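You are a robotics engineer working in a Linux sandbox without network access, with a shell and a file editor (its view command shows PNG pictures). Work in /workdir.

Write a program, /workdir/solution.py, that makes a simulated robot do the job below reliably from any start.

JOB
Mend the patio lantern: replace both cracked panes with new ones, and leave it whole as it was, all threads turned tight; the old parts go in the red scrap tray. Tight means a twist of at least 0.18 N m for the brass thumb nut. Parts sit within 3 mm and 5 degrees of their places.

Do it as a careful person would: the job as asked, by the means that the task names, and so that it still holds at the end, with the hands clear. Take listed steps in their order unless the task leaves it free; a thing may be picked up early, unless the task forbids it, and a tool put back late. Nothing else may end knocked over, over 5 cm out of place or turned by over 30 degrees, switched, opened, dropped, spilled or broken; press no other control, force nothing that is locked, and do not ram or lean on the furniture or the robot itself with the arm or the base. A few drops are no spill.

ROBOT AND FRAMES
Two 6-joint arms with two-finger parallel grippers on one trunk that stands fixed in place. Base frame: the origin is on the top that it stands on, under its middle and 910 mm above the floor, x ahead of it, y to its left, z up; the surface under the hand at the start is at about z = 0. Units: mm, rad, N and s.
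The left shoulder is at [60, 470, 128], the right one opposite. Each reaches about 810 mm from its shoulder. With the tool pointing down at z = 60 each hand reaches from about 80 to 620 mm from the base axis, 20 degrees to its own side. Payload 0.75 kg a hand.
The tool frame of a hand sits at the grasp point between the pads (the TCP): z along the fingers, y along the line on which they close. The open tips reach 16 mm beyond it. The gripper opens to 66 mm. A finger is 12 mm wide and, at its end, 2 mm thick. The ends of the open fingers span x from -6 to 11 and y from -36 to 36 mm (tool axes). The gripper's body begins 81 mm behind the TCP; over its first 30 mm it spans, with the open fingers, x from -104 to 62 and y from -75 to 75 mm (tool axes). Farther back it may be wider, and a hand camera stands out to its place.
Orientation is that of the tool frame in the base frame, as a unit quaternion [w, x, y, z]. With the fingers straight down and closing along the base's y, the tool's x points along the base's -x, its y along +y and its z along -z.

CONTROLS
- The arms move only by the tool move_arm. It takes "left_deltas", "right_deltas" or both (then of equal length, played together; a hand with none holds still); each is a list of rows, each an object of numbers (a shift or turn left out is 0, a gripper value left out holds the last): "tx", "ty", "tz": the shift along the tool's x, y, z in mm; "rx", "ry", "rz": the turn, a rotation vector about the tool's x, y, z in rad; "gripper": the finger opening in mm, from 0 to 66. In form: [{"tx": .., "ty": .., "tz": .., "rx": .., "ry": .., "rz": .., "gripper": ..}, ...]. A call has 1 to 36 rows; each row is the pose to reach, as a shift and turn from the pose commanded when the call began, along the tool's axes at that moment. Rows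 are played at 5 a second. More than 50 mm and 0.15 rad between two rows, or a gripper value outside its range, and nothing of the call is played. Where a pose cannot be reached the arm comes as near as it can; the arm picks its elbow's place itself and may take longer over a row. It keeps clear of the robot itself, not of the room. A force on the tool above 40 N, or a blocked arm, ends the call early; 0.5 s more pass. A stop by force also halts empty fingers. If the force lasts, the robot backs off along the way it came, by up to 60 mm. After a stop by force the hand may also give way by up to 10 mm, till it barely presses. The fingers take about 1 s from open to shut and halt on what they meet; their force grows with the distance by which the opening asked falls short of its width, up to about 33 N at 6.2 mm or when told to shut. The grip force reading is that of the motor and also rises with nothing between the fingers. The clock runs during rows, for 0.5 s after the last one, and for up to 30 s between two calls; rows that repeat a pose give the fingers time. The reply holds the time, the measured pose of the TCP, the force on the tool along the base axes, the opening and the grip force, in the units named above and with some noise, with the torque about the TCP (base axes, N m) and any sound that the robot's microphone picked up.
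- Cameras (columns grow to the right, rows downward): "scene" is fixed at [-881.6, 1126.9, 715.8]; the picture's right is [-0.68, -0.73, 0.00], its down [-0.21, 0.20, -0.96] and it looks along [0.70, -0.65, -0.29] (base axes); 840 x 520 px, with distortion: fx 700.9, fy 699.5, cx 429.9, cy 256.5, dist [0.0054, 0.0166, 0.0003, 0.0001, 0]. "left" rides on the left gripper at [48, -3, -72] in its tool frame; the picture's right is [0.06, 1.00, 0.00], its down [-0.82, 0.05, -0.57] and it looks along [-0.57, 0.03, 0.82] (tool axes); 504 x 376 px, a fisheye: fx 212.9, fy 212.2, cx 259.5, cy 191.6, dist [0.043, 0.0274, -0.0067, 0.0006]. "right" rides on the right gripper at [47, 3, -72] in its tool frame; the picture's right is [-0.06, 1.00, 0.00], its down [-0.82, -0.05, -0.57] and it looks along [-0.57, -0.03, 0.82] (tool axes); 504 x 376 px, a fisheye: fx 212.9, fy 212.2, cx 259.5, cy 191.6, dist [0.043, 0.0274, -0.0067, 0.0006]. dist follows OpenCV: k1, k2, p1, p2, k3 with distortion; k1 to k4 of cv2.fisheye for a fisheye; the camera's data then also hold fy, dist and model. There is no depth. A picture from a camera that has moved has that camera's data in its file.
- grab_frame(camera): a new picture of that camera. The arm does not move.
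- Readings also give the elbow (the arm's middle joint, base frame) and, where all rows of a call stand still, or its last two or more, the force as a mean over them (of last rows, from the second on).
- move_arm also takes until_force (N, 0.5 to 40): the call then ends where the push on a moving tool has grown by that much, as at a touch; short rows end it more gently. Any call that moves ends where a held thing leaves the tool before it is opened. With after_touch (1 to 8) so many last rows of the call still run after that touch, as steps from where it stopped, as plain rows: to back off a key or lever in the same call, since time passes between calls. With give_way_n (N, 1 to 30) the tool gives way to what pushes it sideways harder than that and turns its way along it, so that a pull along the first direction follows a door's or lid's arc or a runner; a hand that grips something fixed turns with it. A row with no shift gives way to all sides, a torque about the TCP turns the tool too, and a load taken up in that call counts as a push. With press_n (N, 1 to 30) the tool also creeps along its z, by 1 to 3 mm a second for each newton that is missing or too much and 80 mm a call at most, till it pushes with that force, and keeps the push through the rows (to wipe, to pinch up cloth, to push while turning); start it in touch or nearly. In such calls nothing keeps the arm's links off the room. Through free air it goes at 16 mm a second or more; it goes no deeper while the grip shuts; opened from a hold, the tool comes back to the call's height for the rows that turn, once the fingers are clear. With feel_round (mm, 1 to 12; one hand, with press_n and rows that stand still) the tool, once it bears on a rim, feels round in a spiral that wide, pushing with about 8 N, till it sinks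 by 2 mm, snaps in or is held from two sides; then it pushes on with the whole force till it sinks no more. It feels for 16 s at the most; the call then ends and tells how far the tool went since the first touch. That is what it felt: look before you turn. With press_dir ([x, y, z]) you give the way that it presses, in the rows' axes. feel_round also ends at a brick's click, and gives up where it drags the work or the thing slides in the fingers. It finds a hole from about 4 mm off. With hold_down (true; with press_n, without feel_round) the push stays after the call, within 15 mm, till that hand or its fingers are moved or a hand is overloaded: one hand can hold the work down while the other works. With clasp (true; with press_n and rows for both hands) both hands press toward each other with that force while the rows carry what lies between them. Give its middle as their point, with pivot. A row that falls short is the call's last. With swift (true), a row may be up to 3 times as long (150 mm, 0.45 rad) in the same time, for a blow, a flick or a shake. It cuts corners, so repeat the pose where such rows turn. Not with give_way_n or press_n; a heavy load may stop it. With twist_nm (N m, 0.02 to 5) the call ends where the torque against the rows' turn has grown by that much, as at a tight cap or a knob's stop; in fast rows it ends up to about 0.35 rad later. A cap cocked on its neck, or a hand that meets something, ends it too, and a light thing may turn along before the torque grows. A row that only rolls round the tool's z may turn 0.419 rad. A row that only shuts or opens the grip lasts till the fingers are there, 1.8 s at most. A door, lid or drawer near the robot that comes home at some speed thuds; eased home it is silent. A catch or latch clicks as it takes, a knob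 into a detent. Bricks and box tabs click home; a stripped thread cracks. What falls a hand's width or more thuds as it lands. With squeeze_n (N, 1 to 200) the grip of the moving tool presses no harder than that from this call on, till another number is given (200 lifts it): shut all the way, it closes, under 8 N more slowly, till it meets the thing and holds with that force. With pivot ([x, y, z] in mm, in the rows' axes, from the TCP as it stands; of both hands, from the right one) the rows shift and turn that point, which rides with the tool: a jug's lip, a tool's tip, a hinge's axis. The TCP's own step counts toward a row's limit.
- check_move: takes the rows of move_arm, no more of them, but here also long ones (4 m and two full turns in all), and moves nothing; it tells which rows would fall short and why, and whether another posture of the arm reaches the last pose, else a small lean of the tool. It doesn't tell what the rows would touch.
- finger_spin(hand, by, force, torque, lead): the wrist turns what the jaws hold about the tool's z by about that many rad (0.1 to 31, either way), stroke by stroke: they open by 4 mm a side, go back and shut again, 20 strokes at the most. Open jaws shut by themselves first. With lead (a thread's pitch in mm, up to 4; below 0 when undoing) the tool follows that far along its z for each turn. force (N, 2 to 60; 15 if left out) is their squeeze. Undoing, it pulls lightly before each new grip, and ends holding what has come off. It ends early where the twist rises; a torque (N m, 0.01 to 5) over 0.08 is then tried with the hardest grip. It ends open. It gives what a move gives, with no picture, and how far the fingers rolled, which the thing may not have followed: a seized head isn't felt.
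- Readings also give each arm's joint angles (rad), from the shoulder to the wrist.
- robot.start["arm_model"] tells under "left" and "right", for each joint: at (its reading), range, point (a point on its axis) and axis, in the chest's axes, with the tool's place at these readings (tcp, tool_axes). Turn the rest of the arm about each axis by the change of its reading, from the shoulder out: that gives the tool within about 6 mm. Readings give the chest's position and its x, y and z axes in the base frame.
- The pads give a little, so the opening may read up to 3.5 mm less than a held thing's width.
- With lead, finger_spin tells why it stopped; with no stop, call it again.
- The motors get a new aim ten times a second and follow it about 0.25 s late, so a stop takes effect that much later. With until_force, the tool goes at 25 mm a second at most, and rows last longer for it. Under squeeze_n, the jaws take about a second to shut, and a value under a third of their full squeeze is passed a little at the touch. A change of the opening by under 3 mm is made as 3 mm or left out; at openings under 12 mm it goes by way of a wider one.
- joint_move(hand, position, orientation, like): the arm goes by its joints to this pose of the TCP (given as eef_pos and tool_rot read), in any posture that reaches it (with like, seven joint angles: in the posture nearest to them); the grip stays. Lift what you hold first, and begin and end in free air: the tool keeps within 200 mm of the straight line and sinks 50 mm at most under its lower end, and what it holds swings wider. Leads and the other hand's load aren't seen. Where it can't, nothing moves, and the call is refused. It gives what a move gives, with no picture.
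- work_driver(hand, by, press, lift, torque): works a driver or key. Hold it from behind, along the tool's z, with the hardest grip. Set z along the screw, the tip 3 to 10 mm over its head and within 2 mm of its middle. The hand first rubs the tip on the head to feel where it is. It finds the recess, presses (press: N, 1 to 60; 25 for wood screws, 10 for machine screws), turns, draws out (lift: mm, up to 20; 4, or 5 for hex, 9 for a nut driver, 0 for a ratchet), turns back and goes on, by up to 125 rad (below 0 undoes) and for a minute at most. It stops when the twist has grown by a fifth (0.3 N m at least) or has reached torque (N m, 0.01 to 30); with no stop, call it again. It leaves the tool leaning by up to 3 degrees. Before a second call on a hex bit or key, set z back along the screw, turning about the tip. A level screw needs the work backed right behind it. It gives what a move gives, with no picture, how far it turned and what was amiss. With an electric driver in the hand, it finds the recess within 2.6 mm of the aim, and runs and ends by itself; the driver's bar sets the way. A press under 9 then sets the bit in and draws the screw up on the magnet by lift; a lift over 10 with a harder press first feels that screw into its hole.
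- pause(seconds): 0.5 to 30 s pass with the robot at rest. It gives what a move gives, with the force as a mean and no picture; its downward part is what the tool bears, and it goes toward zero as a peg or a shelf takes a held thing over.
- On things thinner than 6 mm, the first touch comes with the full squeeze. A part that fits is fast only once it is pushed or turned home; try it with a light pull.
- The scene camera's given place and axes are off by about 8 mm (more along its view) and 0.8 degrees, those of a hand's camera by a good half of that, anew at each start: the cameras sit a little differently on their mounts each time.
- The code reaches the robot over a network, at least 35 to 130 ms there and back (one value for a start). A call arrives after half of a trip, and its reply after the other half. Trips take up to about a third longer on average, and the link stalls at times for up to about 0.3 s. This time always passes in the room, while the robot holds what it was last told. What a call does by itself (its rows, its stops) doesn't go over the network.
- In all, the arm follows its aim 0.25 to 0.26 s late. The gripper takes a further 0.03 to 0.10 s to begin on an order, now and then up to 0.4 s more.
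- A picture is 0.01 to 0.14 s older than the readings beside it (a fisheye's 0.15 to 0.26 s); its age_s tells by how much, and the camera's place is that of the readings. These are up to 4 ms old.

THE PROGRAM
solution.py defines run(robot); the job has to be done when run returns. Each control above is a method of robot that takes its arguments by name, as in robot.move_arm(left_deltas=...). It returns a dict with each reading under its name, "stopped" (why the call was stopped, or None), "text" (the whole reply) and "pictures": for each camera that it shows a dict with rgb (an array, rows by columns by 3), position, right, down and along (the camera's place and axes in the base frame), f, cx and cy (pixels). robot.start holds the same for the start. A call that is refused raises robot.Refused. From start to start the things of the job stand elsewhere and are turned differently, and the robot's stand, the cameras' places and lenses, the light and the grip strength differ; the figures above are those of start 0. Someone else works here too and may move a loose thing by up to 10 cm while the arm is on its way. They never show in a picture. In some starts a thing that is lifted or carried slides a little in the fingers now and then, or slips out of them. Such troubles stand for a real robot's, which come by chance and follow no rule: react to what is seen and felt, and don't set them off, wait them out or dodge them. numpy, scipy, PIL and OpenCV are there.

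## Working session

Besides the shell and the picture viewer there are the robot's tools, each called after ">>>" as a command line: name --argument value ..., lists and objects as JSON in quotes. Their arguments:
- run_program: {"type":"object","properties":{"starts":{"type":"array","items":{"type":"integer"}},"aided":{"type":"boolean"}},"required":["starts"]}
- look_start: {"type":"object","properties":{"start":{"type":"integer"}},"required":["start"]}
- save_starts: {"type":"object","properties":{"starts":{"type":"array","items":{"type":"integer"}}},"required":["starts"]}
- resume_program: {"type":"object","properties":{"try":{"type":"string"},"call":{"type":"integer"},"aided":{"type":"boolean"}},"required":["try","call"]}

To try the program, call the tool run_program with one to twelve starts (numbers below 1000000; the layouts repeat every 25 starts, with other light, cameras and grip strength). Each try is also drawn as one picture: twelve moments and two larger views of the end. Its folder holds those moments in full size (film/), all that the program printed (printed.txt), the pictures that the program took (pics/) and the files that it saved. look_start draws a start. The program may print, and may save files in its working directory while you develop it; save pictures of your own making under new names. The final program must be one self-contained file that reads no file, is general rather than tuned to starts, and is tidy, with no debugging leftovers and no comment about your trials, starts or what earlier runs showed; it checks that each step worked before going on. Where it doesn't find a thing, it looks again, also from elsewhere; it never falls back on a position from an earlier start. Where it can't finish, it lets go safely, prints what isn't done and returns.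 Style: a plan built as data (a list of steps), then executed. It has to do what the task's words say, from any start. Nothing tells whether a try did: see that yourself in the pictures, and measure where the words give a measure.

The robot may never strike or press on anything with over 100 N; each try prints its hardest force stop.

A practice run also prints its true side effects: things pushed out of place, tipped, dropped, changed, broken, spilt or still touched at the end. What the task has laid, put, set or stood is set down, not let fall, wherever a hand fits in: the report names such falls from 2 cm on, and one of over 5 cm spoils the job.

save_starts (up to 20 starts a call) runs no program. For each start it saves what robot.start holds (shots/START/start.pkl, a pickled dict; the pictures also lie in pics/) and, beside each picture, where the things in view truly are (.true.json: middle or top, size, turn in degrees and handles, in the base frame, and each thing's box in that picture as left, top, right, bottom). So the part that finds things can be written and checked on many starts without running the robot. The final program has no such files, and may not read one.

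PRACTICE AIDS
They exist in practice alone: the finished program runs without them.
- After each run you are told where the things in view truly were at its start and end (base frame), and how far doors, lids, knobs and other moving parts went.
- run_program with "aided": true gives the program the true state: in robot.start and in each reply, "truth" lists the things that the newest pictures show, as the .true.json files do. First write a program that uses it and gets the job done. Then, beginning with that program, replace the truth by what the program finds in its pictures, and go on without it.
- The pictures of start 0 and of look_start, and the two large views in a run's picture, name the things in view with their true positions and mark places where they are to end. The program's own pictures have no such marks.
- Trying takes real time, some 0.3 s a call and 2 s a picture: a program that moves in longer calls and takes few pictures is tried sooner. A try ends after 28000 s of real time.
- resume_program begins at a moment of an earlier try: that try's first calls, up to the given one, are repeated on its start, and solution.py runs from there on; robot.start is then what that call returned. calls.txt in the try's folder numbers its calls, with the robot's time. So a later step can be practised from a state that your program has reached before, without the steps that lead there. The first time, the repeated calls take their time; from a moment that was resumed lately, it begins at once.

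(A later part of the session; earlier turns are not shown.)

```bash
cd /workdir && cat src/e_world.py src/f_finding.py
```

```text
# --------------------------------------------------------------------- world

FINGER_BALLS = np.array([(3, 1, 9, 5), (1, 4, -6, 9), (0, 8, -26, 16), (0, 14, -50, 24)], float)
HAND_BALLS = np.array([(x, y, -96, 15) for x in np.linspace(-89, 47, 5) for y in np.linspace(-60, 60, 5)]
                      + [(50, 0, -80, 24), (0, 0, -150, 50), (0, 0, -200, 45)])
FIXTURES = [(shift(-30, 0, 0), (45, 45, 0, 300)), (shift(10, 480, 0), (125, 115, 0, 90)),
            (shift(10, -480, 0), (125, 115, 0, 90)), (shift(745, 0, 0), (200, 900, 0, 280))]
TABLE = (np.eye(4), (2000, 2000, -50, 0))
UNSEEN = (np.eye(4), (2000, 2000, 0, 235))
WORK_AREA = np.array([(-20, -830), (570, 830)])

Load = namedtuple("Load", "name pose balls hang")
Sighting = namedtuple("Sighting", "view name stay fit focus")


def as_load(name, T):
    """A thing in the hand, at pose T in the tool frame."""
    points = carry(T, [(x * half_x, y * half_y, z) for half_x, half_y, bottom, top in KINDS[name].hull
                       for x, y, z in product((-1, -0.5, 0, 0.5, 1), (-1, 0, 1), (bottom, (bottom + top) / 2, top))])
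    return Load(name, T, np.c_[points, np.full(len(points), 2.0)], points[:, 2].max())


def box_gap(points, T, hull):
    """Signed distance of points from a box (half widths, bottom, top) at pose T."""
    half_x, half_y, bottom, top = hull
    out = np.abs(carry(inv(T), points) - (0, 0, (bottom + top) / 2)) - (half_x, half_y, (top - bottom) / 2)
    return np.linalg.norm(np.maximum(out, 0), axis=-1) + np.minimum(out.max(axis=-1), 0)


def arm_balls(arm, q, opening):
    """Balls (x, y, z, radius) that cover forearm, hand and load."""
    frames = links(arm.side, q + arm.offsets)
    finger = FINGER_BALLS + (0, opening / 2, 0, 0)
    local = np.vstack([finger, finger * (1, -1, 1, 1), HAND_BALLS] + ([arm.load.balls] if arm.load else []))
    forearm = np.linspace(frames[2][:3, 3], frames[4][:3, 3], 5)
    return np.vstack([np.c_[carry(frames[-1], local[:, :3]), local[:, 3]], np.c_[forearm, np.full(5, 40.0)]])


class World:
    """The two arms and what is known about the things on the table."""

    def __init__(self, robot):
        self.robot = robot
        self.arms = [Arm(robot, side) for side in SIDE]
        self.poses = {}
        self.mounted = set(SEATS)
        self.stocked = {0, 1}
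        self.cracked, self.empty = set(), set()
        self.sightings = []
        self.worker = self.home = None
        self.doubt = (25, 25, 20, 0.08, 0.08, 0.1)

    def other(self, arm):
        return self.arms[arm is self.arms[0]]

    def solids(self, name):
        solids = KINDS[name].solids(np.zeros(3))
        if name == "lantern":
            if "roof" in self.mounted:
                solids = [solids[0], Box("blue", (-60, -60, 28), (60, 60, 153), traced=False)]
            for part in sorted(self.mounted - ({"frame"} if "roof" in self.mounted else set())):
                solids += KINDS[part].solids(SEATS[part][:3, 3])
        if name == "block":
            solids += [Box("glass", SLOTS[k][:3, 3] + (-PANE_HALF, -4, 26), SLOTS[k][:3, 3] + (PANE_HALF, 4, 113),
                           traced=False) for k in self.stocked]
        return solids

    def others(self, view, *names):
        """The bodies that may hide a thing in a view."""
        bodies = [(name, inv(view.pose) @ T) for name, T in self.poses.items()]
        if view.load:
            bodies.append((view.load.name, inv(view.arm.mount) @ view.load.pose))
        return [(T, self.solids(name)) for name, T in bodies if name not in names]

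    def obstacles(self, skip=()):
        boxes = [TABLE, *FIXTURES] + ([] if {"lantern", "block", "tray"} <= set(self.poses) else [UNSEEN])
        placed = dict(self.poses)
        if "lantern" in placed:
            placed.update({part: placed["lantern"] @ SEATS[part] for part in self.mounted})
        return boxes + [(T, hull) for name, T in placed.items() if name not in skip for hull in KINDS[name].hull]

    def gaps(self, arm, postures, opening=None, obstacles=None):
        """How much room the arm has in each posture."""
        balls = np.array([arm_balls(arm, q, arm.opening if opening is None else opening) for q in postures])
        centres = balls[..., :3]
        gaps = [box_gap(centres, T, hull) for T, hull in obstacles or self.obstacles()]
        other = self.other(arm)
        theirs = arm_balls(other, other.joints, other.opening)
        gaps.append((np.linalg.norm(centres[:, :, None] - theirs[:, :3], axis=-1) - theirs[:, 3]).min(axis=-1))
        return (np.min(gaps, axis=0) - balls[..., 3]).min(axis=1)

    def handiest(self, arm, options, opening, obstacles, cost=lambda poses: 0.0, room=4.0):
        """Of several series of tool poses, the index of the most convenient one that the arm can go through."""
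        ranked = []
        for index, poses in enumerate(options):
            postures = [arm.solve(T, 0.008) for T in poses]
            if all(q is not None for q in postures) and np.ptp(postures, axis=0).max() < 2.5:
                effort = 0.1 * np.linalg.norm(postures[0] - arm.joints) + 0.3 * np.abs(postures[0][3:] - (0, 1.5, 0)).max()
                ranked.append((cost(poses) + effort, index, postures))
        return next((index for _, index, postures in sorted(ranked)
                     if self.gaps(arm, postures, opening, obstacles).min() > room), None)

    def routes(self, arm, T):
        last = arm.need(T)
        yield [last]
        for rise in (45, 100, 170):
            up, over = (None if P is None else arm.need(P) for P in (arm.raised(arm.tool, rise), arm.raised(T, rise)))
            for route in ([up, last], [over, last], [up, over, last]):
                if all(q is not None for q in route):
                    yield route
            hubs = [np.array([q[0], -0.15, 1.25, 0.0, 2.04, q[5]]) for q in (arm.joints, last)]
            yield [q for q in (up, *hubs, over, last) if q is not None]

    def travel(self, arm, T, gripper=None):
        """Take the hand to a pose by the first route that keeps clear of everything."""
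        opening = max(arm.opening, gripper or 0)
        best = None
        for route in self.routes(arm, T):
            stops = [arm.joints, *route]
            postures = np.vstack([np.linspace(a, b, 14) for a, b in zip(stops, stops[1:])])
            gaps = self.gaps(arm, postures, opening)
            points = np.array([forward(arm.side, q)[:3, 3] for q in postures])
            wanted = np.min([np.full(len(gaps), 25.0)] + [gaps[end] + 0.25 * np.linalg.norm(points - points[end], axis=1)
                                                          for end in (0, -1)], axis=0)
            spare = (gaps - wanted).min()
            if best is None or spare > best[0]:
                best = spare, route
            if spare > -3:
                break
        if best[0] < -20:
            raise Trouble(f"the {arm.side} arm has no free way to {np.round(T[:3, 3])}")
        for q in best[1]:
            arm.swing(q, gripper)

    def rest(self, arm):
        """Draw an arm back to its own side."""
        if abs(arm.tool[1, 3]) < 400 or arm.tool[2, 3] < 300:
            self.travel(arm, pose(shoulder(arm.side) + (250, 0, 210)) @ DOWN)

# ------------------------------------------------------------ finding things

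SURE = (12, 12, 2.5, 0.012, 0.012, 0.06)
AIM = unit([-0.17, 0, 1])


def good(found, count=30):
    return found.quality > 0.6 and found.count >= count


def recognise(world, view, name, focus, reach=160):
    """Fit a thing in a view: at its last place, else at any patch of its colour within reach of that."""
    kind, last, solids = KINDS[name], world.poses.get(name), world.solids(name)
    others, least = world.others(view, name), 14 if kind is NUT else 40
    if last is not None:
        found = fit(view, inv(view.pose) @ last, solids, world.doubt, focus, others)
        if good(found, least) and found.quality > 0.72:
            return found
    seeds = [flat(*at[:2], 0, 0 if last is None else yaw_of(last))
             for at, width in blobs(view, kind.colour, kind.height)
             if 0.3 < width / kind.width < 2.2 and np.all((WORK_AREA[0] < at[:2]) & (at[:2] < WORK_AREA[1]))
             and (last is None or np.linalg.norm(at[:2] - last[:2, 3]) < reach)]
    guesses = search(view, seeds[:4] + ([] if last is None else [last]), solids, kind.period, min(0.6 * kind.width, 63))
    if last is not None and kind.period:
        guesses = [T @ about(Z, wrap(yaw_of(T) - yaw_of(last), kind.period) + yaw_of(last) - yaw_of(T)) for T in guesses]
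    fits = [fit(view, inv(view.pose) @ T, solids, world.doubt, focus, others, (16, 10, 6, 3, 2)) for T in guesses[:5]]
    return max((found for found in fits if good(found, least)), key=lambda found: found.quality, default=None)


def viewpoints(world, arm, target, distances, elevations, room):
    """Postures from which the hand's camera sees a target between its fingers."""
    postures = []
    aside = np.cross(Y, AIM)
    for distance, elevation in product(distances, np.array(elevations) * DEG):
        for azimuth in np.arange(0, 360, 30 if elevation < 1.5 else 360) * DEG:
            toward = about(Z, azimuth) @ about(Y, np.pi / 2 + elevation)
            for roll in np.arange(0, 360, 45) * DEG:
                R = (toward @ about(Z, roll))[:3, :3] @ np.array([aside, Y, AIM])
                q = arm.solve(pose(target - distance * R @ AIM - R @ arm.mount[:3, 3], R), 0.02)
                if q is not None and abs(q[3]) < 1.3:
                    postures.append(q)
    if not postures:
        return []
    return [q for q, gap in zip(postures, world.gaps(arm, postures, 66)) if gap > room]


def look_from(world, arm, q, gripper=66):
    world.travel(arm, forward(arm.side, q + arm.offsets), None if arm.load else gripper)
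    return arm.look()


def overviews(world, arm, target):
    """Views of a target from above, beginning with the handiest one and then from well apart."""
    postures = viewpoints(world, arm, target, (280, 350), (90, 70, 50), 35)
    used = []
    while postures and len(used) < 4:
        def cost(q):
            spacing = min((np.linalg.norm(q - p) for p in used), default=0)
            return 3 * tilt_of(forward(arm.side, q) @ DOWN) + 0.2 * np.linalg.norm(q - arm.joints) - min(spacing, 2)
        used.append(postures.pop(int(np.argmin([cost(q) for q in postures]))))
        yield look_from(world, arm, used[-1])


def locate(world, arm, name, focus=(0, 0, 0), here=True):
    """Look at a thing and renew its pose; returns how far its focus was from where it was thought to be."""
    last = world.poses[name]

    def views():
        if here:
            yield arm.look()
        yield from overviews(world, arm, carry(last, Z * KINDS[name].height))

    for attempt, view in enumerate(views()):
        found = recognise(world, view, name, focus, 160 + 100 * max(attempt - 1, 0))
        if found:
            world.poses[name] = levelled(view.pose @ found.pose, focus)
            return apart(world.poses[name], last, focus) + (100 if attempt else 0)
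    raise Trouble(f"the {name} is not to be seen")


# --------------------------------------------------------------- calibration

STATIONS = [(205, 190, 0, 66), (310, 200, 0, 40), (230, 320, 0, 22), (320, 150, 90, 66), (320, 420, 0, 66),
            (250, 150, -90, 66), (150, 260, 90, 66)]
MIDDLE = {"lantern": Z * 150, "block": Z * 34, "tray": Z * 30}
JOINT_DOUBT = 0.04
POSE_NOISE = np.array([0.9, 0.9, 0.9, 0.004, 0.004, 0.004])


def calibrate(world):
    """Fit the joint offsets of both arms, and the places of the things, to all sightings; returns the misfits."""
    stays = {(s.name, s.stay): flat(*carry(s.view.pose @ s.fit.pose, s.focus)[:2], 0, yaw_of(s.view.pose @ s.fit.pose))
             for s in world.sightings}
    weights = [np.linalg.cholesky(np.linalg.inv(s.fit.covariance + np.diag(POSE_NOISE ** 2))).T for s in world.sightings]

    def unpack(x):
        places = {stay: T @ flat(*d[:2], 0, d[2]) for (stay, T), d in zip(stays.items(), x[12:].reshape(-1, 3))}
        return dict(zip(world.arms, x[:12].reshape(2, 6))), places

    def misfit(x):
        offsets, places = unpack(x)
        errors = []
        for s, weight in zip(world.sightings, weights):
            camera = forward(s.view.arm.side, s.view.joints + offsets[s.view.arm]) @ s.view.arm.mount
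            errors.append(weight @ twist(inv(camera @ s.fit.pose @ pose(s.focus)) @ places[s.name, s.stay] @ pose(s.focus)))
        return np.concatenate(errors)

    x = np.zeros(12 + 3 * len(stays))
    spread = np.r_[np.full(12, JOINT_DOUBT), np.tile([100, 100, 0.5], len(stays))]
    for scale in (30, 3):
        x, _ = robust_solve(misfit, x, spread, scale, 1.0, 3)
    offsets, places = unpack(x)
    for arm in world.arms:
        arm.offsets = offsets[arm]
    for s in world.sightings:
        s.view.pose = forward(s.view.arm.side, s.view.joints + s.view.arm.offsets) @ s.view.arm.mount
        world.poses[s.name] = places[s.name, s.stay]
    return np.linalg.norm(misfit(x).reshape(-1, 6), axis=1)


def note(world, view, name):
    """Add a view of a thing to the calibration. A thing that doesn't agree with earlier views has been moved."""
    view.pose = forward(view.arm.side, view.joints + view.arm.offsets) @ view.arm.mount
    found = recognise(world, view, name, MIDDLE[name], 260)
    if found:
        stay = max((s.stay for s in world.sightings if s.name == name), default=0)
        world.sightings.append(Sighting(view, name, stay, found, MIDDLE[name]))
        if calibrate(world).max() > 12:
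            world.sightings[-1] = world.sightings[-1]._replace(stay=stay + 1)
            if calibrate(world).max() > 12:
                world.sightings.pop()
                calibrate(world)
                return False
    return bool(found)


def most_telling(world, arm, postures):
    """The posture whose view of the lantern tells most about the arm's joint offsets."""
    target = carry(world.poses["lantern"], MIDDLE["lantern"])

    def information(q):
        J = np.vstack([screws(arm.side, q, target), np.eye(6)[[0, 1, 5]]]) / POSE_NOISE
        distance = np.linalg.norm(forward(arm.side, q)[:3, 3] - target)
        return J @ J.T / (1 + (distance / 150) ** 2)

    known = np.diag(np.r_[np.full(6, JOINT_DOUBT), 100, 100, 1] ** -2.0)
    known = known + sum(information(s.view.joints) for s in world.sightings if s.view.arm is arm and s.name == "lantern")
    return int(np.argmax([np.linalg.slogdet(known + information(q))[1] - 0.15 * abs(q[5] - arm.joints[5])
                          for q in postures]))


def first_looks(world):
    """Look over the table with both hands until the lantern, the block and the tray have been seen."""
    views = {arm: [] for arm in world.arms}
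    for count, (x, y, yaw, opening) in enumerate(STATIONS):
        for arm in sorted(world.arms, key=lambda arm: abs(arm.tool[1, 3])):
            world.travel(arm, flat(x, -y * SIDE[arm.side], 325, yaw * DEG * SIDE[arm.side]) @ DOWN, opening)
            views[arm].append(arm.look())
        if count >= 2:
            for arm in world.arms:
                arm.mount = fit_mount(arm.side, views[arm])
            for name, arm in product([name for name in MIDDLE if name not in world.poses], world.arms):
                any(note(world, view, name) for view in views[arm][::-1])
            if set(MIDDLE) <= set(world.poses):
                return views
    raise Trouble("not to be seen: " + ", ".join(name for name in MIDDLE if name not in world.poses))


def survey(world):
    """Find the things of the job, and learn how the arms and their cameras truly sit."""
    views = first_looks(world)
    for arm in sorted(world.arms, key=lambda arm: abs(arm.tool[1, 3])):
        world.rest(world.other(arm))
        postures = []
        for count in range(10):
            seen = sum(s.view.arm is arm and s.name == "lantern" for s in world.sightings)
            if seen >= 7:
                break
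            if count < 3:
                postures = viewpoints(world, arm, carry(world.poses["lantern"], Z * 125), (220, 280, 340),
                                      (90, 70, 55, 40), 40 if seen else 70)
            if postures:
                views[arm].append(look_from(world, arm, postures.pop(most_telling(world, arm, postures))))
                note(world, views[arm][-1], "lantern")
        for name in ("block", "tray"):
            if world.poses[name][1, 3] * SIDE[arm.side] < 80:
                any(note(world, view, name) for view in overviews(world, arm, carry(world.poses[name], MIDDLE[name])))
        arm.mount = fit_mount(arm.side, views[arm])
    calibrate(world)
    world.doubt = SURE


# -------------------------------------------------------------------- cracks

def crack_marks(world, view, T):
    """For each window of the lantern at T in a view: how many pixels show it, and how strong its thin lines are."""
    solids = body_solids(np.zeros(3)) + [Box("blue", (-48, -48, 28), (48, 48, POST_TOP))]
    solids += roof_solids(SEATS["roof"][:3, 3]) + frame_solids(SEATS["frame"][:3, 3])
    windows = [(T @ W, [Box(f"pane {k}", (-40, -1.5, 14), (40, 1.5, 100))]) for k, W in enumerate(WINDOWS)]
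    pixels = np.stack(np.meshgrid(*map(np.arange, view.size)), axis=-1)
    _, found = cast([(T, solids), *windows, *world.others(view, "lantern")], view.rays(pixels))
    square = np.ones((5, 5), np.uint8)
    hidden = cv2.morphologyEx((likeness("black", view.rgb) > 0.5).astype(np.uint8), cv2.MORPH_OPEN, square)
    light = cv2.GaussianBlur(view.rgb[..., 0], (0, 0), 0.6)
    lines = cv2.morphologyEx(light, cv2.MORPH_TOPHAT, square) / (cv2.blur(light, (9, 9)) + 1e-3)
    masks = [cv2.erode(((found == f"pane {k}") & (hidden == 0) & view.inside(pixels)).astype(np.uint8), square) > 0
             for k in range(len(WINDOWS))]
    return [(mask.sum(), np.percentile(lines[mask], 97) if mask.any() else 0.0) for mask in masks]


def window_views(world, windows):
    """Further views from outside of the windows that are still in doubt."""
    for attempt, k, arm in product(range(2), range(len(WINDOWS)), world.arms):
        if k in windows():
            W = world.poses["lantern"] @ WINDOWS[k] @ shift(z=PANE_HEIGHT / 2)
            postures = viewpoints(world, arm, W[:3, 3], (180 + 50 * attempt, 280), (50, 38, 26), 35)
            facing = [-unit(carry(inv(W) @ forward(arm.side, q), arm.mount[:3, 3]))[1] for q in postures]
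            if max(facing, default=0) > 0.45:
                world.rest(world.other(arm))
                view = look_from(world, arm, postures[int(np.argmax(facing))])
                found = recognise(world, view, "lantern", MIDDLE["lantern"])
                if found:
                    yield view, found.pose


def find_cracks(world):
    """Tell the two cracked panes from the two sound ones."""
    marks = [(0, 0.0)] * len(WINDOWS)

    def seen(low, high):
        return {k for k, (area, lines) in enumerate(marks) if area > 500 and low < lines <= high}

    def in_doubt():
        return set(range(len(WINDOWS))) - seen(0.28, np.inf) - seen(0, 0.16)

    known = [(s.view, s.fit.pose) for s in world.sightings if s.name == "lantern"]
    for count, (view, T) in enumerate(chain(known, window_views(world, in_doubt)), 1):
        marks = list(map(max, marks, crack_marks(world, view, T)))
        cracked, sound = seen(0.28, np.inf), seen(0, 0.16)
        if count >= len(known) and max(len(cracked), len(sound)) == 2:
            world.cracked = cracked if len(cracked) == 2 else cracked | in_doubt()
            return
    raise Trouble("the cracked panes can't be told from the sound ones")
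```

```bash
cd /workdir && cat src/g_handling.py src/h_walking.py
```

```text
# ------------------------------------------------------------------ handling

SPAN = 593.0


def shortfall(arm, places, height, spare=0.0):
    """How far places (x + iy) lie outside the room in which an arm holds its tool upright at some height."""
    x, y, z = shoulder(arm.side)
    offset = places - complex(x, y)
    reach = np.sqrt(SPAN ** 2 - (height + HAND - z) ** 2)
    beyond = SIDE[arm.side] * (np.angle(offset) - arm.offsets[0]) - JOINT_HIGH[0] + 0.012
    return np.hypot(np.maximum(np.abs(offset) - reach + spare, 0), np.maximum(beyond * np.abs(offset) + spare, 0))


def lean_of(poses):
    return tilt_of(poses[0] @ DOWN)


def with_roll(arm, T, roll):
    """The same tool pose but for the reading of the last joint."""
    q = backward(arm.side, T)
    return T if q is None else T @ about(Z, roll + arm.offsets[5] - q[5])


def hover(world, arm, name, target, rise, opening=None, focus=(0, 0, 0)):
    """Stay over a thing until a look finds it where it was aimed at; target gives the tool pose from the thing's."""
    for _ in range(4):
        T = target(world.poses[name])
        grasp = inv(world.poses[name]) @ T
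        world.travel(arm, arm.above(T, rise), opening)
        if locate(world, arm, name, focus) < 9:
            return world.poses[name] @ grasp
    raise Trouble(f"the {name} doesn't stay in one place")


def approach(world, arm, name, target, rise, opening, focus=(0, 0, 0)):
    """Bring the open fingers round a thing; returns the tool pose."""
    T = hover(world, arm, name, target, rise, opening, focus)
    over = arm.above(T, 0.7 * rise)
    arm.follow(arm.straight(arm.tool, over, 5) + arm.straight(over, T, 6))
    if apart(arm.tool, T) > 6 or arm.settle(T, tries=6) > 2.5:
        raise Trouble(f"the fingers don't get round the {name}")
    return T


def seize(arm, name, T):
    """Shut the fingers on a part that stands at T."""
    if abs(arm.grip(0) - PARTS[name].width) > min(4, 0.7 * PARTS[name].width):
        raise Trouble(f"the fingers have missed the {name}")
    grasp = inv(arm.tool) @ T
    arm.load = as_load(name, grasp)


def lift(arm, rise, slow=12):
    """Go up, gently at first."""
    T = arm.tool
    over = arm.above(T, slow)
    arm.follow(arm.straight(T, over, 3) + arm.straight(over, arm.above(T, rise), 9))


def let_go(arm, rise=45, opening=None):
    """Take the push off a load that has been set down, open the fingers and go up."""
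    load, arm.load = arm.load, None
    arm.follow([arm.joints], lead=0, relax=False)
    arm.grip(opening or PARTS[load.name].opening)
    lift(arm, rise, min(rise, 30))


def measure_load(world, arm, view=None):
    """Renew where a part sits in the hand."""
    view, load = view or arm.look(), arm.load
    focus = inv(load.pose)[:3, 3] * (1, 1, 0.5)
    found = fit(view, inv(arm.mount) @ load.pose, world.solids(load.name), (3, 3, 2, 0.03, 0.03, 0.03), focus,
                reaches=(16, 10, 6, 3, 2))
    if not good(found, 14):
        raise Trouble(f"the {load.name} is not to be seen in the hand")
    arm.load = as_load(load.name, arm.mount @ found.pose)


def descend(arm, first, last, point=(0, 0, 0), step=1.8):
    """Go on from one commanded pose to the next; returns how far a point of the tool stays above its goal."""
    arm.follow(arm.straight(first, last, step), relax=False, start=arm.need(first))
    return (carry(arm.tool, point) - carry(last, point))[2]


def touch_down(arm, T, early=6.0, late=6.0):
    """Lower a load onto what lies under it, which it meets at about T."""
    last = shift(z=early + 2) @ T
    arm.line(last, 7, relax=False)
    for rise in np.arange(early - 1, -late - 3, -3.0):
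        goal = shift(z=rise) @ T
        if descend(arm, last, goal) > 2.2:
            if arm.tool[2, 3] > T[2, 3] + early + 3:
                raise Trouble(f"the {arm.load.name} meets something too early")
            return
        last = goal
    raise Trouble(f"nothing bears the {arm.load.name}")


def spiral(radius):
    angles = np.sqrt(np.linspace(0, 1, int(2.2 * radius ** 2) + 6)) * 2 * np.pi * radius / 1.5
    radii = radius * angles / angles[-1]
    moves = np.c_[radii * np.cos(angles), radii * np.sin(angles), 0 * angles]
    return np.vstack([moves, np.linspace(moves[-1], (0, 0, 0), 4)[1:]])


def sweep(direction, width):
    return np.outer(np.interp(np.linspace(0, 4, int(6 * width) + 1), range(5), (0, width, 0, -width, 0)), direction)


def sink(arm, first, last, point, searches):
    """Lower a load by one stage and feel about where it is held up; returns the sideways shift that let it pass."""
    if descend(arm, first, last, point) < 2.2:
        return np.eye(4)
    height = carry(arm.tool, point)[2]
    lag = height - carry(last, point)[2]
    if lag > 4.5:
        descend(arm, last, shift(z=lag - 3.5) @ last, point)
    for moves in searches:
        arm.jiggle(point, moves)
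        if carry(arm.tool, point)[2] < height - min(1.8, lag - 1.0):
            at, goal = carry(arm.tool, point), carry(last, point)
            return shift(*(at - goal)[:2]) @ around(goal, Z, yaw_of(arm.tool @ inv(last)))
    return None


def free_place(world, arm):
    """A tool pose that has the load upright on a bare place of the table, not far from the lantern."""
    radius = np.hypot(*KINDS[arm.load.name].hull[0][:2])
    obstacles = world.obstacles()[1:]
    places = np.array([complex(x, y) for x, y in product(range(120, 541, 10), range(-780, 781, 10))])
    points = np.c_[places.real, places.imag, np.zeros(len(places))]
    gaps = np.array([box_gap(points, T, (*hull[:2], -500, 500)) for T, hull in obstacles])
    tall = np.array([T[2, 3] + hull[3] > 80 for T, hull in obstacles])
    from_shoulder = np.abs(places - complex(*shoulder(arm.side)[:2]))
    cost = (np.abs(places - complex(*world.poses["lantern"][:2, 3])) + 3 * np.abs(radius + 35 - gaps.min(axis=0))
            + 4 * np.maximum(140 - gaps[tall].min(axis=0), 0))
    usable = (shortfall(arm, places, 150, 0.6 * radius) == 0) & (from_shoulder > 200 + 0.6 * radius)
    usable &= (gaps.min(axis=0) > radius + 10) & (np.abs(places.imag) + radius < WORK_AREA[1, 1])
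    for spot in points[usable][np.argsort(cost[usable])][::3]:
        options = [[flat(*spot, yaw) @ inv(arm.load.pose)] for yaw in np.arange(0, 360, 30) * DEG]
        index = world.handiest(arm, options, PARTS[arm.load.name].opening, obstacles, room=15)
        if index is not None:
            return options[index][0]
    raise Trouble("there is no free place on the table")

# ---------------------------------------------------------- walking the lantern
# The lantern is too heavy to lift. Held by its chimney and tipped onto a corner, it can be swung about that corner.

PIVOT_CORNERS = np.repeat(CORNERS @ (68, 68j), 6)
PIVOT_ANGLES = np.tile([-36, -24, -12, 12, 24, 36], 4) * DEG
RIM = np.outer(70 + 1j * np.arange(-70, 70, 14), [1, 1j, -1, -1j]).ravel()
CHIMNEY, TIP = 192.0, 3 * DEG
CHIMNEY_GRASPS = [flat(0, 0, CHIMNEY, yaw * DEG) @ DOWN @ about(Y, lean * DEG)
                  for yaw, lean in product(range(0, 360, 15), (0, 10, -10, 18, -18, 24, -24, 30, -30))]


def planar(T):
    return complex(*T[:2, 3]), np.exp(1j * yaw_of(T))


def clearance(world, place, heading):
    """The room that the lantern's foot has at these places and headings."""
    rim = place[..., None] + heading[..., None] * RIM
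    room = np.full(place.shape, np.inf)
    for T, (half_x, half_y, bottom, _) in world.obstacles(("lantern", *SEATS))[1:]:
        at, turn = planar(T)
        if bottom == 0 and box_gap(world.poses["lantern"][:3, 3], T, (half_x, half_y, 0, 1)) < 450:
            local = (rim - at) / turn
            gap = np.hypot(np.maximum(np.abs(local.real) - half_x, 0), np.maximum(np.abs(local.imag) - half_y, 0))
            room = np.minimum(room, gap.min(axis=-1))
    return room


def plan_walk(world, miss):
    """The fewest pivots that bring miss(place, heading, spare) to zero, by beam search; None if there are none."""
    place, heading = (np.array([value]) for value in planar(world.poses["lantern"]))
    if miss(place, heading, 0.0)[0] == 0:
        return []
    least_room = min(14, clearance(world, place, heading)[0] - 2)
    routes, cost = np.zeros((1, 0), int), np.zeros(1)
    turns = np.exp(1j * np.outer(PIVOT_ANGLES, [0, 1 / 3, 2 / 3, 1]))
    for _ in range(9):
        places = place[:, None, None] + heading[:, None, None] * PIVOT_CORNERS[:, None] * (1 - turns)
        headings = heading[:, None, None] * turns
        room = clearance(world, places[..., 1:], headings[..., 1:]).min(axis=-1)
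        lean = np.min([shortfall(arm, places, CHIMNEY).max(axis=-1) for arm in world.arms], axis=0)
        costs = cost[:, None] + lean / 60 + 0.5 * np.abs(PIVOT_ANGLES) + np.maximum(30 - room, 0) / 20
        parent, pivot = np.nonzero((room > least_room) & (lean < 80))
        place, heading, cost = places[parent, pivot, -1], headings[parent, pivot, -1], costs[parent, pivot]
        routes, misses = np.c_[routes[parent], pivot], miss(place, heading, 8.0)
        if np.any(misses == 0):
            return list(routes[np.argmin(np.where(misses == 0, cost + miss(place, heading, 16.0) / 10, np.inf))])
        order = np.argsort(misses + 10 * cost)
        cells = np.round(np.c_[place.real / 10, place.imag / 10, np.angle(heading) / 0.2][order])
        keep = order[np.sort(np.unique(cells, axis=0, return_index=True)[1])[:500]]
        place, heading, cost, routes = place[keep], heading[keep], cost[keep], routes[keep]
    return None


def pivot(world, corner, angle):
    """Tip the lantern onto a corner, swing it about that corner and let it down again."""
    def stance(L, tip, turn):
        return L @ around(corner, Z, turn) @ around(corner, unit(np.cross(Z, corner)), TIP * tip)

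    def grasp_for(arm, L):
        stances = [L, stance(L, 1, 0), stance(L, 1, angle / 2), stance(L, 1, angle), stance(L, 0, angle)]
        index = world.handiest(arm, [[S @ G for S in stances] for G in CHIMNEY_GRASPS], 60,
                               world.obstacles(("lantern", "roof")), lambda poses: 8 * lean_of(poses))
        if index is None:
            raise Trouble("there is no grasp by which to swing the lantern")
        return L @ CHIMNEY_GRASPS[index]

    ends = np.array([planar(stance(world.poses["lantern"], 0, turn))[0] for turn in (0, angle)])
    arm = min(world.arms, key=lambda arm: shortfall(arm, ends, CHIMNEY).max() + 0.02 * apart(arm.tool, world.poses["lantern"]))
    world.rest(world.other(arm))
    approach(world, arm, "lantern", lambda L: grasp_for(arm, L), 60, 60, Z * CHIMNEY)
    L = world.poses["lantern"]
    world.home = L if world.home is None else world.home
    if abs(arm.grip(0) - PARTS["roof"].width) > 4:
        raise Trouble("the fingers have missed the chimney")
    grasp, extra = inv(L) @ arm.tool, np.zeros(3)
    count = int(abs(angle) / (8 * DEG)) + 1
    stages = [(np.linspace(0.1, 1, 8), np.zeros(8)), (np.ones(1), np.zeros(1))]
    stages += [(np.ones(5), angle * (i + np.linspace(0.2, 1, 5)) / count) for i in range(count)]
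    stages += [(np.linspace(0.9, 0, 8), np.full(8, angle))]
    for tips, turns in stages:
        stances = [stance(L, tip, turn) for tip, turn in zip(tips, turns)]
        push = [tip * (11 * S[:3, :3] @ unit(corner) + 3 * Z + extra) for tip, S in zip(tips, stances)]
        arm.follow([arm.need(S @ grasp) for S in stances], push=push, relax=tips[-1] == 0)
        error = (stances[-1] @ grasp - arm.tool)[:3, 3] * (1, 1, 0)
        extra = extra + 0.4 * error
        if np.linalg.norm(error) > 22:
            arm.follow([arm.joints], lead=0)
            break
    world.poses["lantern"] = levelled(arm.tool @ inv(grasp), Z * CHIMNEY)
    arm.grip(60)
    lift(arm, 62, 30)
    locate(world, arm, "lantern", Z * CHIMNEY)


def walk(world, miss):
    for _ in range(14):
        route = plan_walk(world, miss)
        if route is None:
            raise Trouble("there is no way to walk the lantern")
        if not route:
            return
        corner = PIVOT_CORNERS[route[0]]
        pivot(world, np.array([corner.real, corner.imag, 0.0]), PIVOT_ANGLES[route[0]])
    raise Trouble("the lantern doesn't get to its place")


def out_of_reach(world, arm):
    """A measure of how far the lantern is from where an arm reaches all that has to be worked on."""
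    spots = [(0j, 230)] + [(planar(SEATS[nut])[0], 212) for nut in SEATS if KINDS[nut] is NUT]
    spots += [(planar(WINDOWS[k])[0], 256) for k in world.cracked]
    return lambda place, heading, spare: np.max([shortfall(arm, place + heading * spot, height, spare)
                                                 for spot, height in spots], axis=0)


def walk_within_reach(world):
    """Choose the arm that will do the work, and bring the lantern to where it reaches it from above."""
    costs = {}
    for arm in world.arms:
        world.rest(arm)
    for arm in world.arms:
        picks = [block_grasp(world, arm, world.poses["block"], k, ("lantern", *SEATS)) for k in world.stocked]
        route = plan_walk(world, out_of_reach(world, arm)) if all(T is not None for T in picks) else None
        if route is not None:
            costs[arm] = len(route) + max(lean_of([T]) for T in picks) / (10 * DEG)
    if not costs:
        raise Trouble("neither arm can reach both the lantern and the new panes")
    world.worker = min(costs, key=costs.get)
    walk(world, out_of_reach(world, world.worker))
    world.rest(world.other(world.worker))


def walk_home(world):
    if world.home is not None:
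        at, turn = planar(world.home)
        walk(world, lambda place, heading, spare: np.maximum(np.abs(place - at) - 22 + spare, 0)
             + 100 * np.maximum(np.abs(np.angle(heading / turn)) - (13 - spare / 2) * DEG, 0))
```

```bash
cd /workdir && cat src/i_parts.py src/j_panes.py src/k_plan.py
```

```text
# ------------------------------------------------------- roof, frame and nuts

STROKE, STROKE_RISE = 5.48, 0.87
TIGHT = 0.30


def seat_of(world, name):
    return world.poses["lantern"] @ SEATS[name]


def part_grasp(world, arm, name, T):
    """The tool pose to take a part at T with, such that it also serves at the part's seat."""
    grasps = PARTS[name].grasps
    places = [T] if KINDS[name] is NUT else [T, seat_of(world, name)]
    usable = [G for G in grasps if all(arm.reaches(shift(z=28) @ P @ G) and arm.reaches(P @ G) for P in places)
              and world.gaps(arm, [arm.need(T @ G)], PARTS[name].opening, world.obstacles((name, "roof"))[1:])[0] > 4 - 30 * T[2, 3]]
    index = world.handiest(arm, [[places[-1] @ G] for G in usable], PARTS[name].opening, FIXTURES,
                           lambda poses: 0.01 * np.linalg.norm(poses[0][:3, 3] - shoulder(arm.side)))
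    if index is None:
        raise Trouble(f"there is no grasp for the {name}")
    return T @ usable[index]


def park(world, arm):
    """Set the part in the hand down on the table, and note where it is."""
    name, T = arm.load.name, free_place(world, arm)
    place = T @ arm.load.pose
    world.travel(arm, arm.above(T, 45))
    measure_load(world, arm)
    touch_down(arm, place @ inv(arm.load.pose), 8 if name == "frame" else 6)
    world.poses[name] = levelled(arm.tool @ arm.load.pose, Z * 0)
    let_go(arm, 62)
    locate(world, arm, name)


def fetch(world, arm, name):
    """Take a parked part from the table."""
    approach(world, arm, name, lambda T: part_grasp(world, arm, name, T), 62, PARTS[name].opening)
    seize(arm, name, world.poses[name])
    del world.poses[name]
    lift(arm, 50)


def lift_off(world, name):
    """Take the roof or the frame off the studs and park it."""
    arm = world.worker
    if name in world.mounted:
        approach(world, arm, "lantern", lambda L: part_grasp(world, arm, name, L @ SEATS[name]), 55,
                 PARTS[name].opening, SEATS[name][:3, 3])
        seize(arm, name, seat_of(world, name))
        world.mounted.remove(name)
        lift(arm, 50, STUD_TIP + 3 - SEATS[name][2, 3])
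    if arm.load:
        park(world, arm)


def thread_on(world, arm, name):
    """Lower the part in the hand over the studs, feeling for them where it is held up; False if it doesn't go on."""
    height, point = STUD_TIP - SEATS[name][2, 3], arm.load.pose[:3, 3]
    seat = seat_of(world, name)
    if KINDS[name] is NUT:
        seat = flat(*seat[:3, 3], yaw_of(arm.tool @ arm.load.pose))
    T = seat @ inv(arm.load.pose)
    last = shift(z=height + 6) @ T
    arm.line(last, 4)
    arm.settle(last, 0.5, point)
    stages = {"frame": (1.5, -3.5, -7, -17, -23.5), "roof": (1.5, -3.5, -7, -13.5)}.get(name, (1.5, -3.5, -6))
    for rise in stages:
        goal = shift(z=height + rise) @ T
        slip = sink(arm, last, goal, point, [spiral(2.5), spiral(4.5)] if rise < 0 else [])
        if slip is None:
            return False
        T, last = slip @ T, slip @ goal
    descend(arm, last, shift(z=-5) @ last, point)
    return True


def put_back(world, name):
    """Put a parked part on the studs again."""
    arm = world.worker
    focus = SEATS[name][:3, 3] * (1, 1, 0) + Z * 160
    if name in world.mounted:
        return
    if name == "roof" and not arm.load:
        hover(world, arm, "lantern", lambda L: part_grasp(world, arm, name, L @ SEATS[name]), 30, 66, focus)
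    if not arm.load:
        fetch(world, arm, name)
    for _ in range(3):
        def target(L):
            T = L @ SEATS[name] @ inv(arm.load.pose)
            return with_roll(arm, T, -STROKE / 2) if KINDS[name] is NUT else T
        if name == "roof":
            world.travel(arm, arm.above(target(world.poses["lantern"]), 30))
        else:
            hover(world, arm, "lantern", target, STUD_TIP + 14 - SEATS[name][2, 3], None, focus)
        measure_load(world, arm)
        if thread_on(world, arm, name):
            world.mounted.add(name)
            let_go(arm, 40)
            return
        lift(arm, 20)
    raise Trouble(f"the {name} doesn't go on the studs")


def nut_target(arm, name, rise, roll):
    return lambda L: with_roll(arm, L @ SEATS[name] @ shift(z=rise) @ NUT_PART.grasps[0], roll)


def comes_free(arm):
    """Pull lightly at what the fingers hold."""
    here, height = arm.joints, arm.tool[2, 3]
    up = arm.need(shift(z=5) @ arm.tool)
    arm.follow([up, up], relax=False)
    if arm.tool[2, 3] - height > 3:
        return True
    arm.follow([here], lead=0)
    return False


def unscrew(world, name):
    """Turn a nut off its stud and park it."""
    arm = world.worker
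    if name in world.mounted:
        T = approach(world, arm, "lantern", nut_target(arm, name, 0, STROKE / 2), 34, 36,
                     SEATS[name][:3, 3] + Z * NUT_TOP)
        for stroke in range(14):
            if abs(arm.grip(0, 15 if stroke else 200) - NUT_PART.width) > 4:
                raise Trouble(f"the fingers have missed the {name}")
            arm.roll(-STROKE)
            if stroke >= 5 and comes_free(arm):
                break
            arm.grip(34)
            arm.roll(STROKE)
            T = shift(z=STROKE_RISE * (stroke < 7)) @ T
            arm.settle(T, 1.0)
        else:
            raise Trouble(f"the {name} doesn't come off")
        seize(arm, name, arm.tool @ inv(NUT_PART.grasps[0]))
        world.mounted.remove(name)
        lift(arm, 30)
    if arm.load:
        park(world, arm)


def resisting_twist(arm):
    return -arm.reading("torque") @ arm.tool[:3, 2]


def snug_up(arm):
    """Turn on in small steps; True once the twist shows the nut to be tight."""
    twists = []
    while arm.joints[5] < JOINT_HIGH[5] - 0.1:
        arm.roll(0.04 if twists and twists[-1] > 0.2 else 0.08)
        twists.append(resisting_twist(arm))
        if len(twists) >= 2 and np.mean(twists[-2:]) > TIGHT:
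            return True
        if len(twists) >= 8 and np.mean(twists[-4:]) > 0.24 and np.mean(twists[-4:]) < np.mean(twists[-8:-4]) + 0.02:
            return True
        if len(twists) >= 6 and max(twists[-3:]) < 0.1:
            return False
    return False


def tighten(world, name):
    """Run a nut down its stud and turn it tight."""
    arm = world.worker
    T = approach(world, arm, "lantern", nut_target(arm, name, 5, -STROKE / 2), 30, 36, SEATS[name][:3, 3] + Z * NUT_TOP)
    seated = False
    for stroke in range(18):
        if abs(arm.grip(0) - NUT_PART.width) > 4:
            raise Trouble(f"the fingers have missed the {name}")
        if seated and snug_up(arm):
            arm.grip(36)
            lift(arm, 34)
            return
        seated = not seated and (not arm.roll(STROKE, twist_nm=0.12) or resisting_twist(arm) > 0.14)
        arm.grip(34)
        if not arm.anchored:
            arm.anchor()
        arm.roll(-STROKE / 2 - arm.joints[5])
        T = shift(z=-STROKE_RISE * (stroke < 6)) @ T
        arm.settle(T, 0.8)
    raise Trouble(f"the {name} doesn't get tight")

# --------------------------------------------------------------------- panes

BOTH_WAYS = (np.eye(4), about(Z, np.pi))
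NEAR_CORNER, FAR_CORNER = X * PANE_HALF, -X * PANE_HALF
MEETING = np.array([330.0, 0.0, 420.0])


def corner_first(seat, height, along, tilt=3 * DEG):
    """A pane over its seat, tilted so that its near corner is the lowest, at this height in the lantern."""
    return seat @ shift(along, 0, height - PANE_FLOOR) @ about(Y, tilt) @ pose(-NEAR_CORNER)


def window_seat(world, arm, L, window):
    """The place of a pane in a window, facing the way that suits the arm."""
    seats = [L @ WINDOWS[window] @ way for way in BOTH_WAYS]
    options = [[P @ PANE_GRASP for P in (seat, corner_first(seat, 152, 45.3), seat @ shift(z=124))] for seat in seats]
    index = world.handiest(arm, options, 24, world.obstacles(("lantern",)))
    if index is None:
        raise Trouble("a window of the lantern is out of reach")
    return seats[index]


def block_grasp(world, arm, block, slot, skip=()):
    """The tool pose to take a new pane with, leaning in the pane's plane as little as the reach allows."""
    grasps = [block @ SLOTS[slot] @ way @ PANE_GRASP @ about(Y, lean * DEG)
              for way, lean in product(BOTH_WAYS, range(-45, 46, 5))]
    obstacles = world.obstacles(("block", *skip)) + [(block, (60, 55, 0, 34)), (block @ SLOTS[1 - slot], (47, 5, 0, 113))]
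    index = world.handiest(arm, [[T, shift(z=36) @ T] for T in grasps], 24, obstacles, lambda poses: 20 * lean_of(poses))
    return None if index is None else grasps[index]


def pull_pane(world, window):
    """Draw a cracked pane up out of its grooves."""
    arm = world.worker
    T = approach(world, arm, "lantern", lambda L: window_seat(world, arm, L, window) @ PANE_GRASP, 50, 24,
                 carry(WINDOWS[window], Z * PANE_HEIGHT))
    seize(arm, "pane", T @ inv(PANE_GRASP))
    T = arm.tool
    arm.follow(arm.straight(T, shift(z=12) @ T, 3) + arm.straight(shift(z=12) @ T, shift(z=123) @ T, 7))
    world.cracked.remove(window)
    world.empty.add(window)


def hand_over(world, giver):
    """Pass the pane to the other hand, which takes it by the opposite edge."""
    taker = world.other(giver)
    toward = -SIDE[giver.side] * Y
    panes = [pose(MEETING - toward * PANE_HEIGHT / 2, np.c_[up, np.cross(toward, up), toward]) for up in (Z, -Z)]
    world.rest(taker)
    first = world.handiest(giver, [[P @ inv(giver.load.pose)] for P in panes], 3, [TABLE])
    if first is None:
        raise Trouble("the hands can't meet")
    world.travel(giver, panes[first] @ inv(giver.load.pose))
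    flipped = [giver.tool @ giver.load.pose @ shift(z=PANE_HEIGHT) @ about(X, np.pi) @ way for way in BOTH_WAYS]
    second = world.handiest(taker, [[P @ PANE_GRASP @ shift(z=-70)] for P in flipped], 44, [TABLE])
    if second is None:
        raise Trouble("the hands can't meet")
    T = flipped[second] @ PANE_GRASP
    world.travel(taker, T @ shift(z=-70), 44)
    taker.line(T, 8)
    taker.settle(T, 1.5)
    seize(taker, "pane", flipped[second])
    giver.load = None
    giver.grip(44)
    giver.line(giver.tool @ shift(z=-60), 10)
    world.rest(giver)


def laying(foot, way, slope):
    """Tool poses to lay a pane down from its lower edge at foot: gripped, and then resting on the lower finger."""
    gripped = foot @ about(X, slope - np.pi / 2) @ way @ PANE_GRASP
    lower_pad = -33 * np.sign(gripped[2, 1]) * Y
    poses = [gripped]
    for angle, depth in zip(np.linspace(slope - 16 * DEG, 7.5 * DEG, 5)[1:], np.linspace(-9, 3, 5)[1:]):
        edge = carry(foot, PANE_HEIGHT * np.array([0, np.cos(angle), np.sin(angle)]))
        poses.append(pose(edge - carry(gripped, lower_pad + Z * depth)) @ gripped)
    return poses + [pose(22 * foot[:3, 1]) @ poses[-1]]


def tray_laying(world, arm):
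    """The handiest way for an arm to lay a pane in the tray, or None."""
    tray = world.poses["tray"]
    rims = [(tray @ shift(118.5 * way, 0, 0), (1.5, 85, 0, 30)) for way in (1, -1)]
    rims += [(tray @ shift(0, 83.5 * way, 0), (120, 1.5, 0, 30)) for way in (1, -1)]
    floor = TRAY_FLOOR + 3 * (2 - len(world.cracked) - 1)
    options = []
    for yaw, slope, way in product(np.arange(0, 360, 15) * DEG, (45 * DEG, 55 * DEG, 65 * DEG), BOTH_WAYS):
        turn = about(Z, yaw)
        extent = np.abs(turn[:2, :2]) @ (PANE_HALF, PANE_HEIGHT / 2)
        middle = -(np.array([117, 82]) - 12 - extent) * np.clip(2 * turn[:2, 1], -1, 1)
        foot = tray @ shift(*middle, floor) @ turn @ shift(y=-PANE_HEIGHT / 2)
        if extent[1] < 70:
            poses = laying(foot, way, slope)
            options.append([poses[0], shift(z=45) @ poses[0], shift(z=50) @ poses[-1], *poses[1:]])
    load, arm.load = arm.load, None
    index = world.handiest(arm, options, 66, world.obstacles(("tray",))[1:] + rims, lambda poses: -3 * lean_of(poses))
    arm.load = load
    return None if index is None else options[index]


def lay_in_tray(world, arm):
    """Stand the pane's far edge on the tray's floor and let it down on the lower finger."""
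    poses = tray_laying(world, arm)
    if poses is None:
        raise Trouble("the tray is out of reach")
    gripped, over, away, *lowering = poses
    world.travel(arm, over)
    touch_down(arm, gripped, 8, 8)
    arm.load = None
    arm.follow([arm.joints], lead=0, relax=False)
    arm.grip(66)
    stops = [arm.tool, *lowering, away]
    arm.follow([q for first, last in zip(stops, stops[1:]) for q in arm.straight(first, last, 5)])


def scrap_pane(world):
    """Take a cracked pane out of the lantern and lay it in the tray."""
    if not any(arm.load for arm in world.arms):
        layer = next((arm for arm in (world.worker, world.other(world.worker)) if tray_laying(world, arm)), None)
        if layer is None:
            raise Trouble("the tray is out of reach")
        locate(world, layer, "tray", here=False)
        world.rest(world.other(world.worker))
        pull_pane(world, min(world.cracked))
    if world.worker.load and tray_laying(world, world.worker) is None:
        hand_over(world, world.worker)
    lay_in_tray(world, next(arm for arm in world.arms if arm.load))
    world.rest(world.other(world.worker))


def fetch_pane(world, arm):
    """Take a new pane out of the block."""
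    slot = min(world.stocked, key=lambda k: apart(world.poses["block"] @ SLOTS[k], pose(shoulder(arm.side))))

    def target(block):
        T = block_grasp(world, arm, block, slot)
        if T is None:
            raise Trouble("the new panes are out of reach")
        return T

    T = approach(world, arm, "block", target, 50, 24, carry(SLOTS[slot], Z * 26))
    pane = world.poses["block"] @ SLOTS[slot]
    seize(arm, "pane", pane @ BOTH_WAYS[int(pane[:3, 0] @ T[:3, 0] < 0)])
    world.stocked.remove(slot)
    lift(arm, 60, 34)


def regrip(world, arm):
    """Stand the pane on the table between the loosened fingers and take it anew, square and at the right height."""
    T = free_place(world, arm)
    world.travel(arm, arm.above(T, 40))
    touch_down(arm, T, 14, 10)
    pane, arm.load = levelled(arm.tool @ arm.load.pose, Z * 0), None
    pane[2, 3] = 0
    arm.follow([arm.joints], lead=0, relax=False)
    arm.grip(12)
    arm.line(pane @ PANE_GRASP, 5)
    arm.settle(pane @ PANE_GRASP)
    seize(arm, "pane", pane)
    lift(arm, 50)


def measure_pane(world, arm):
    """Find the near corner of the pane in the hand against the table; returns how far it is from its usual place."""
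    world.travel(arm, arm.above(free_place(world, arm), 120))
    arm.look()
    return 0.0


def slide_in(world, arm, seat):
    """Lower the pane into its grooves, one corner after the other; False if it doesn't go in."""
    near, far = carry(arm.load.pose, NEAR_CORNER), carry(arm.load.pose, FAR_CORNER)
    across = [sweep(np.r_[seat[:2, 1], 0], width) for width in (2, 3.5, 5)]
    swings = [sweep((0, 0, 0.5 / PANE_HALF), width) for width in (2, 3.5, 5)]
    last = corner_first(seat, 151, 45.3) @ inv(arm.load.pose)
    arm.line(last, 4)
    arm.settle(last, 0.5, near)
    for height, along, tilt, searches in ((145, 45.3, 3, []), (139.3, 45.3, 3, across), (138.8, 47.3, 3, []),
                                          (134.3, 47.3, 3, swings), (131, 47, 3, swings), (124, 46.5, 0, [])):
        goal = corner_first(seat, height, along, tilt * DEG) @ inv(arm.load.pose)
        slip = sink(arm, last, goal, near, searches)
        if slip is None:
            return False
        seat, last = slip @ seat, slip @ goal
    for height in (110, 75, 40):
        goal = corner_first(seat, height, PANE_HALF, 0) @ inv(arm.load.pose)
        if descend(arm, last, goal, step=6) > 5:
            return False
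        last = goal
    touch_down(arm, seat @ inv(arm.load.pose), 8, 6)
    return True


def fit_pane(world):
    """Put a new pane into an empty window."""
    arm, window = world.worker, min(world.empty)
    if not arm.load:
        fetch_pane(world, arm)
    for attempt in range(4):
        if attempt or np.linalg.norm(rotvec(arm.load.pose @ PANE_GRASP)) > 2 * DEG or measure_pane(world, arm) > 3:
            regrip(world, arm)
            measure_pane(world, arm)
        T = hover(world, arm, "lantern", lambda L: corner_first(window_seat(world, arm, L, window), 151, 45.3)
                  @ inv(arm.load.pose), 6, None, carry(WINDOWS[window], Z * 115))
        seat = min((world.poses["lantern"] @ WINDOWS[window] @ way for way in BOTH_WAYS),
                   key=lambda seat: -seat[:3, 0] @ T[:3, 0])
        if slide_in(world, arm, seat):
            world.empty.remove(window)
            let_go(arm, 55)
            return
        arm.line(corner_first(seat, 153, 45.3, 0) @ inv(arm.load.pose), 6)
    raise Trouble("a new pane doesn't go into its grooves")

# ---------------------------------------------------------------------- plan

def clear_hands(world):
    for arm in world.arms:
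        world.rest(arm)


Step = namedtuple("Step", "words action arguments")
PLAN = [Step("survey the table", survey, ()),
        Step("find the cracked panes", find_cracks, ()),
        Step("walk the lantern within reach", walk_within_reach, ()),
        Step("take off the first nut", unscrew, ("first nut",)),
        Step("take off the second nut", unscrew, ("second nut",)),
        Step("take off the roof", lift_off, ("roof",)),
        Step("take off the frame", lift_off, ("frame",)),
        Step("scrap the first cracked pane", scrap_pane, ()),
        Step("scrap the second cracked pane", scrap_pane, ()),
        Step("fit the first new pane", fit_pane, ()),
        Step("fit the second new pane", fit_pane, ()),
        Step("put back the frame", put_back, ("frame",)),
        Step("put back the roof", put_back, ("roof",)),
        Step("put back the first nut", put_back, ("first nut",)),
        Step("tighten the first nut", tighten, ("first nut",)),
        Step("put back the second nut", put_back, ("second nut",)),
        Step("tighten the second nut", tighten, ("second nut",)),
        Step("walk the lantern home", walk_home, ()),
        Step("clear the hands", clear_hands, ())]
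```

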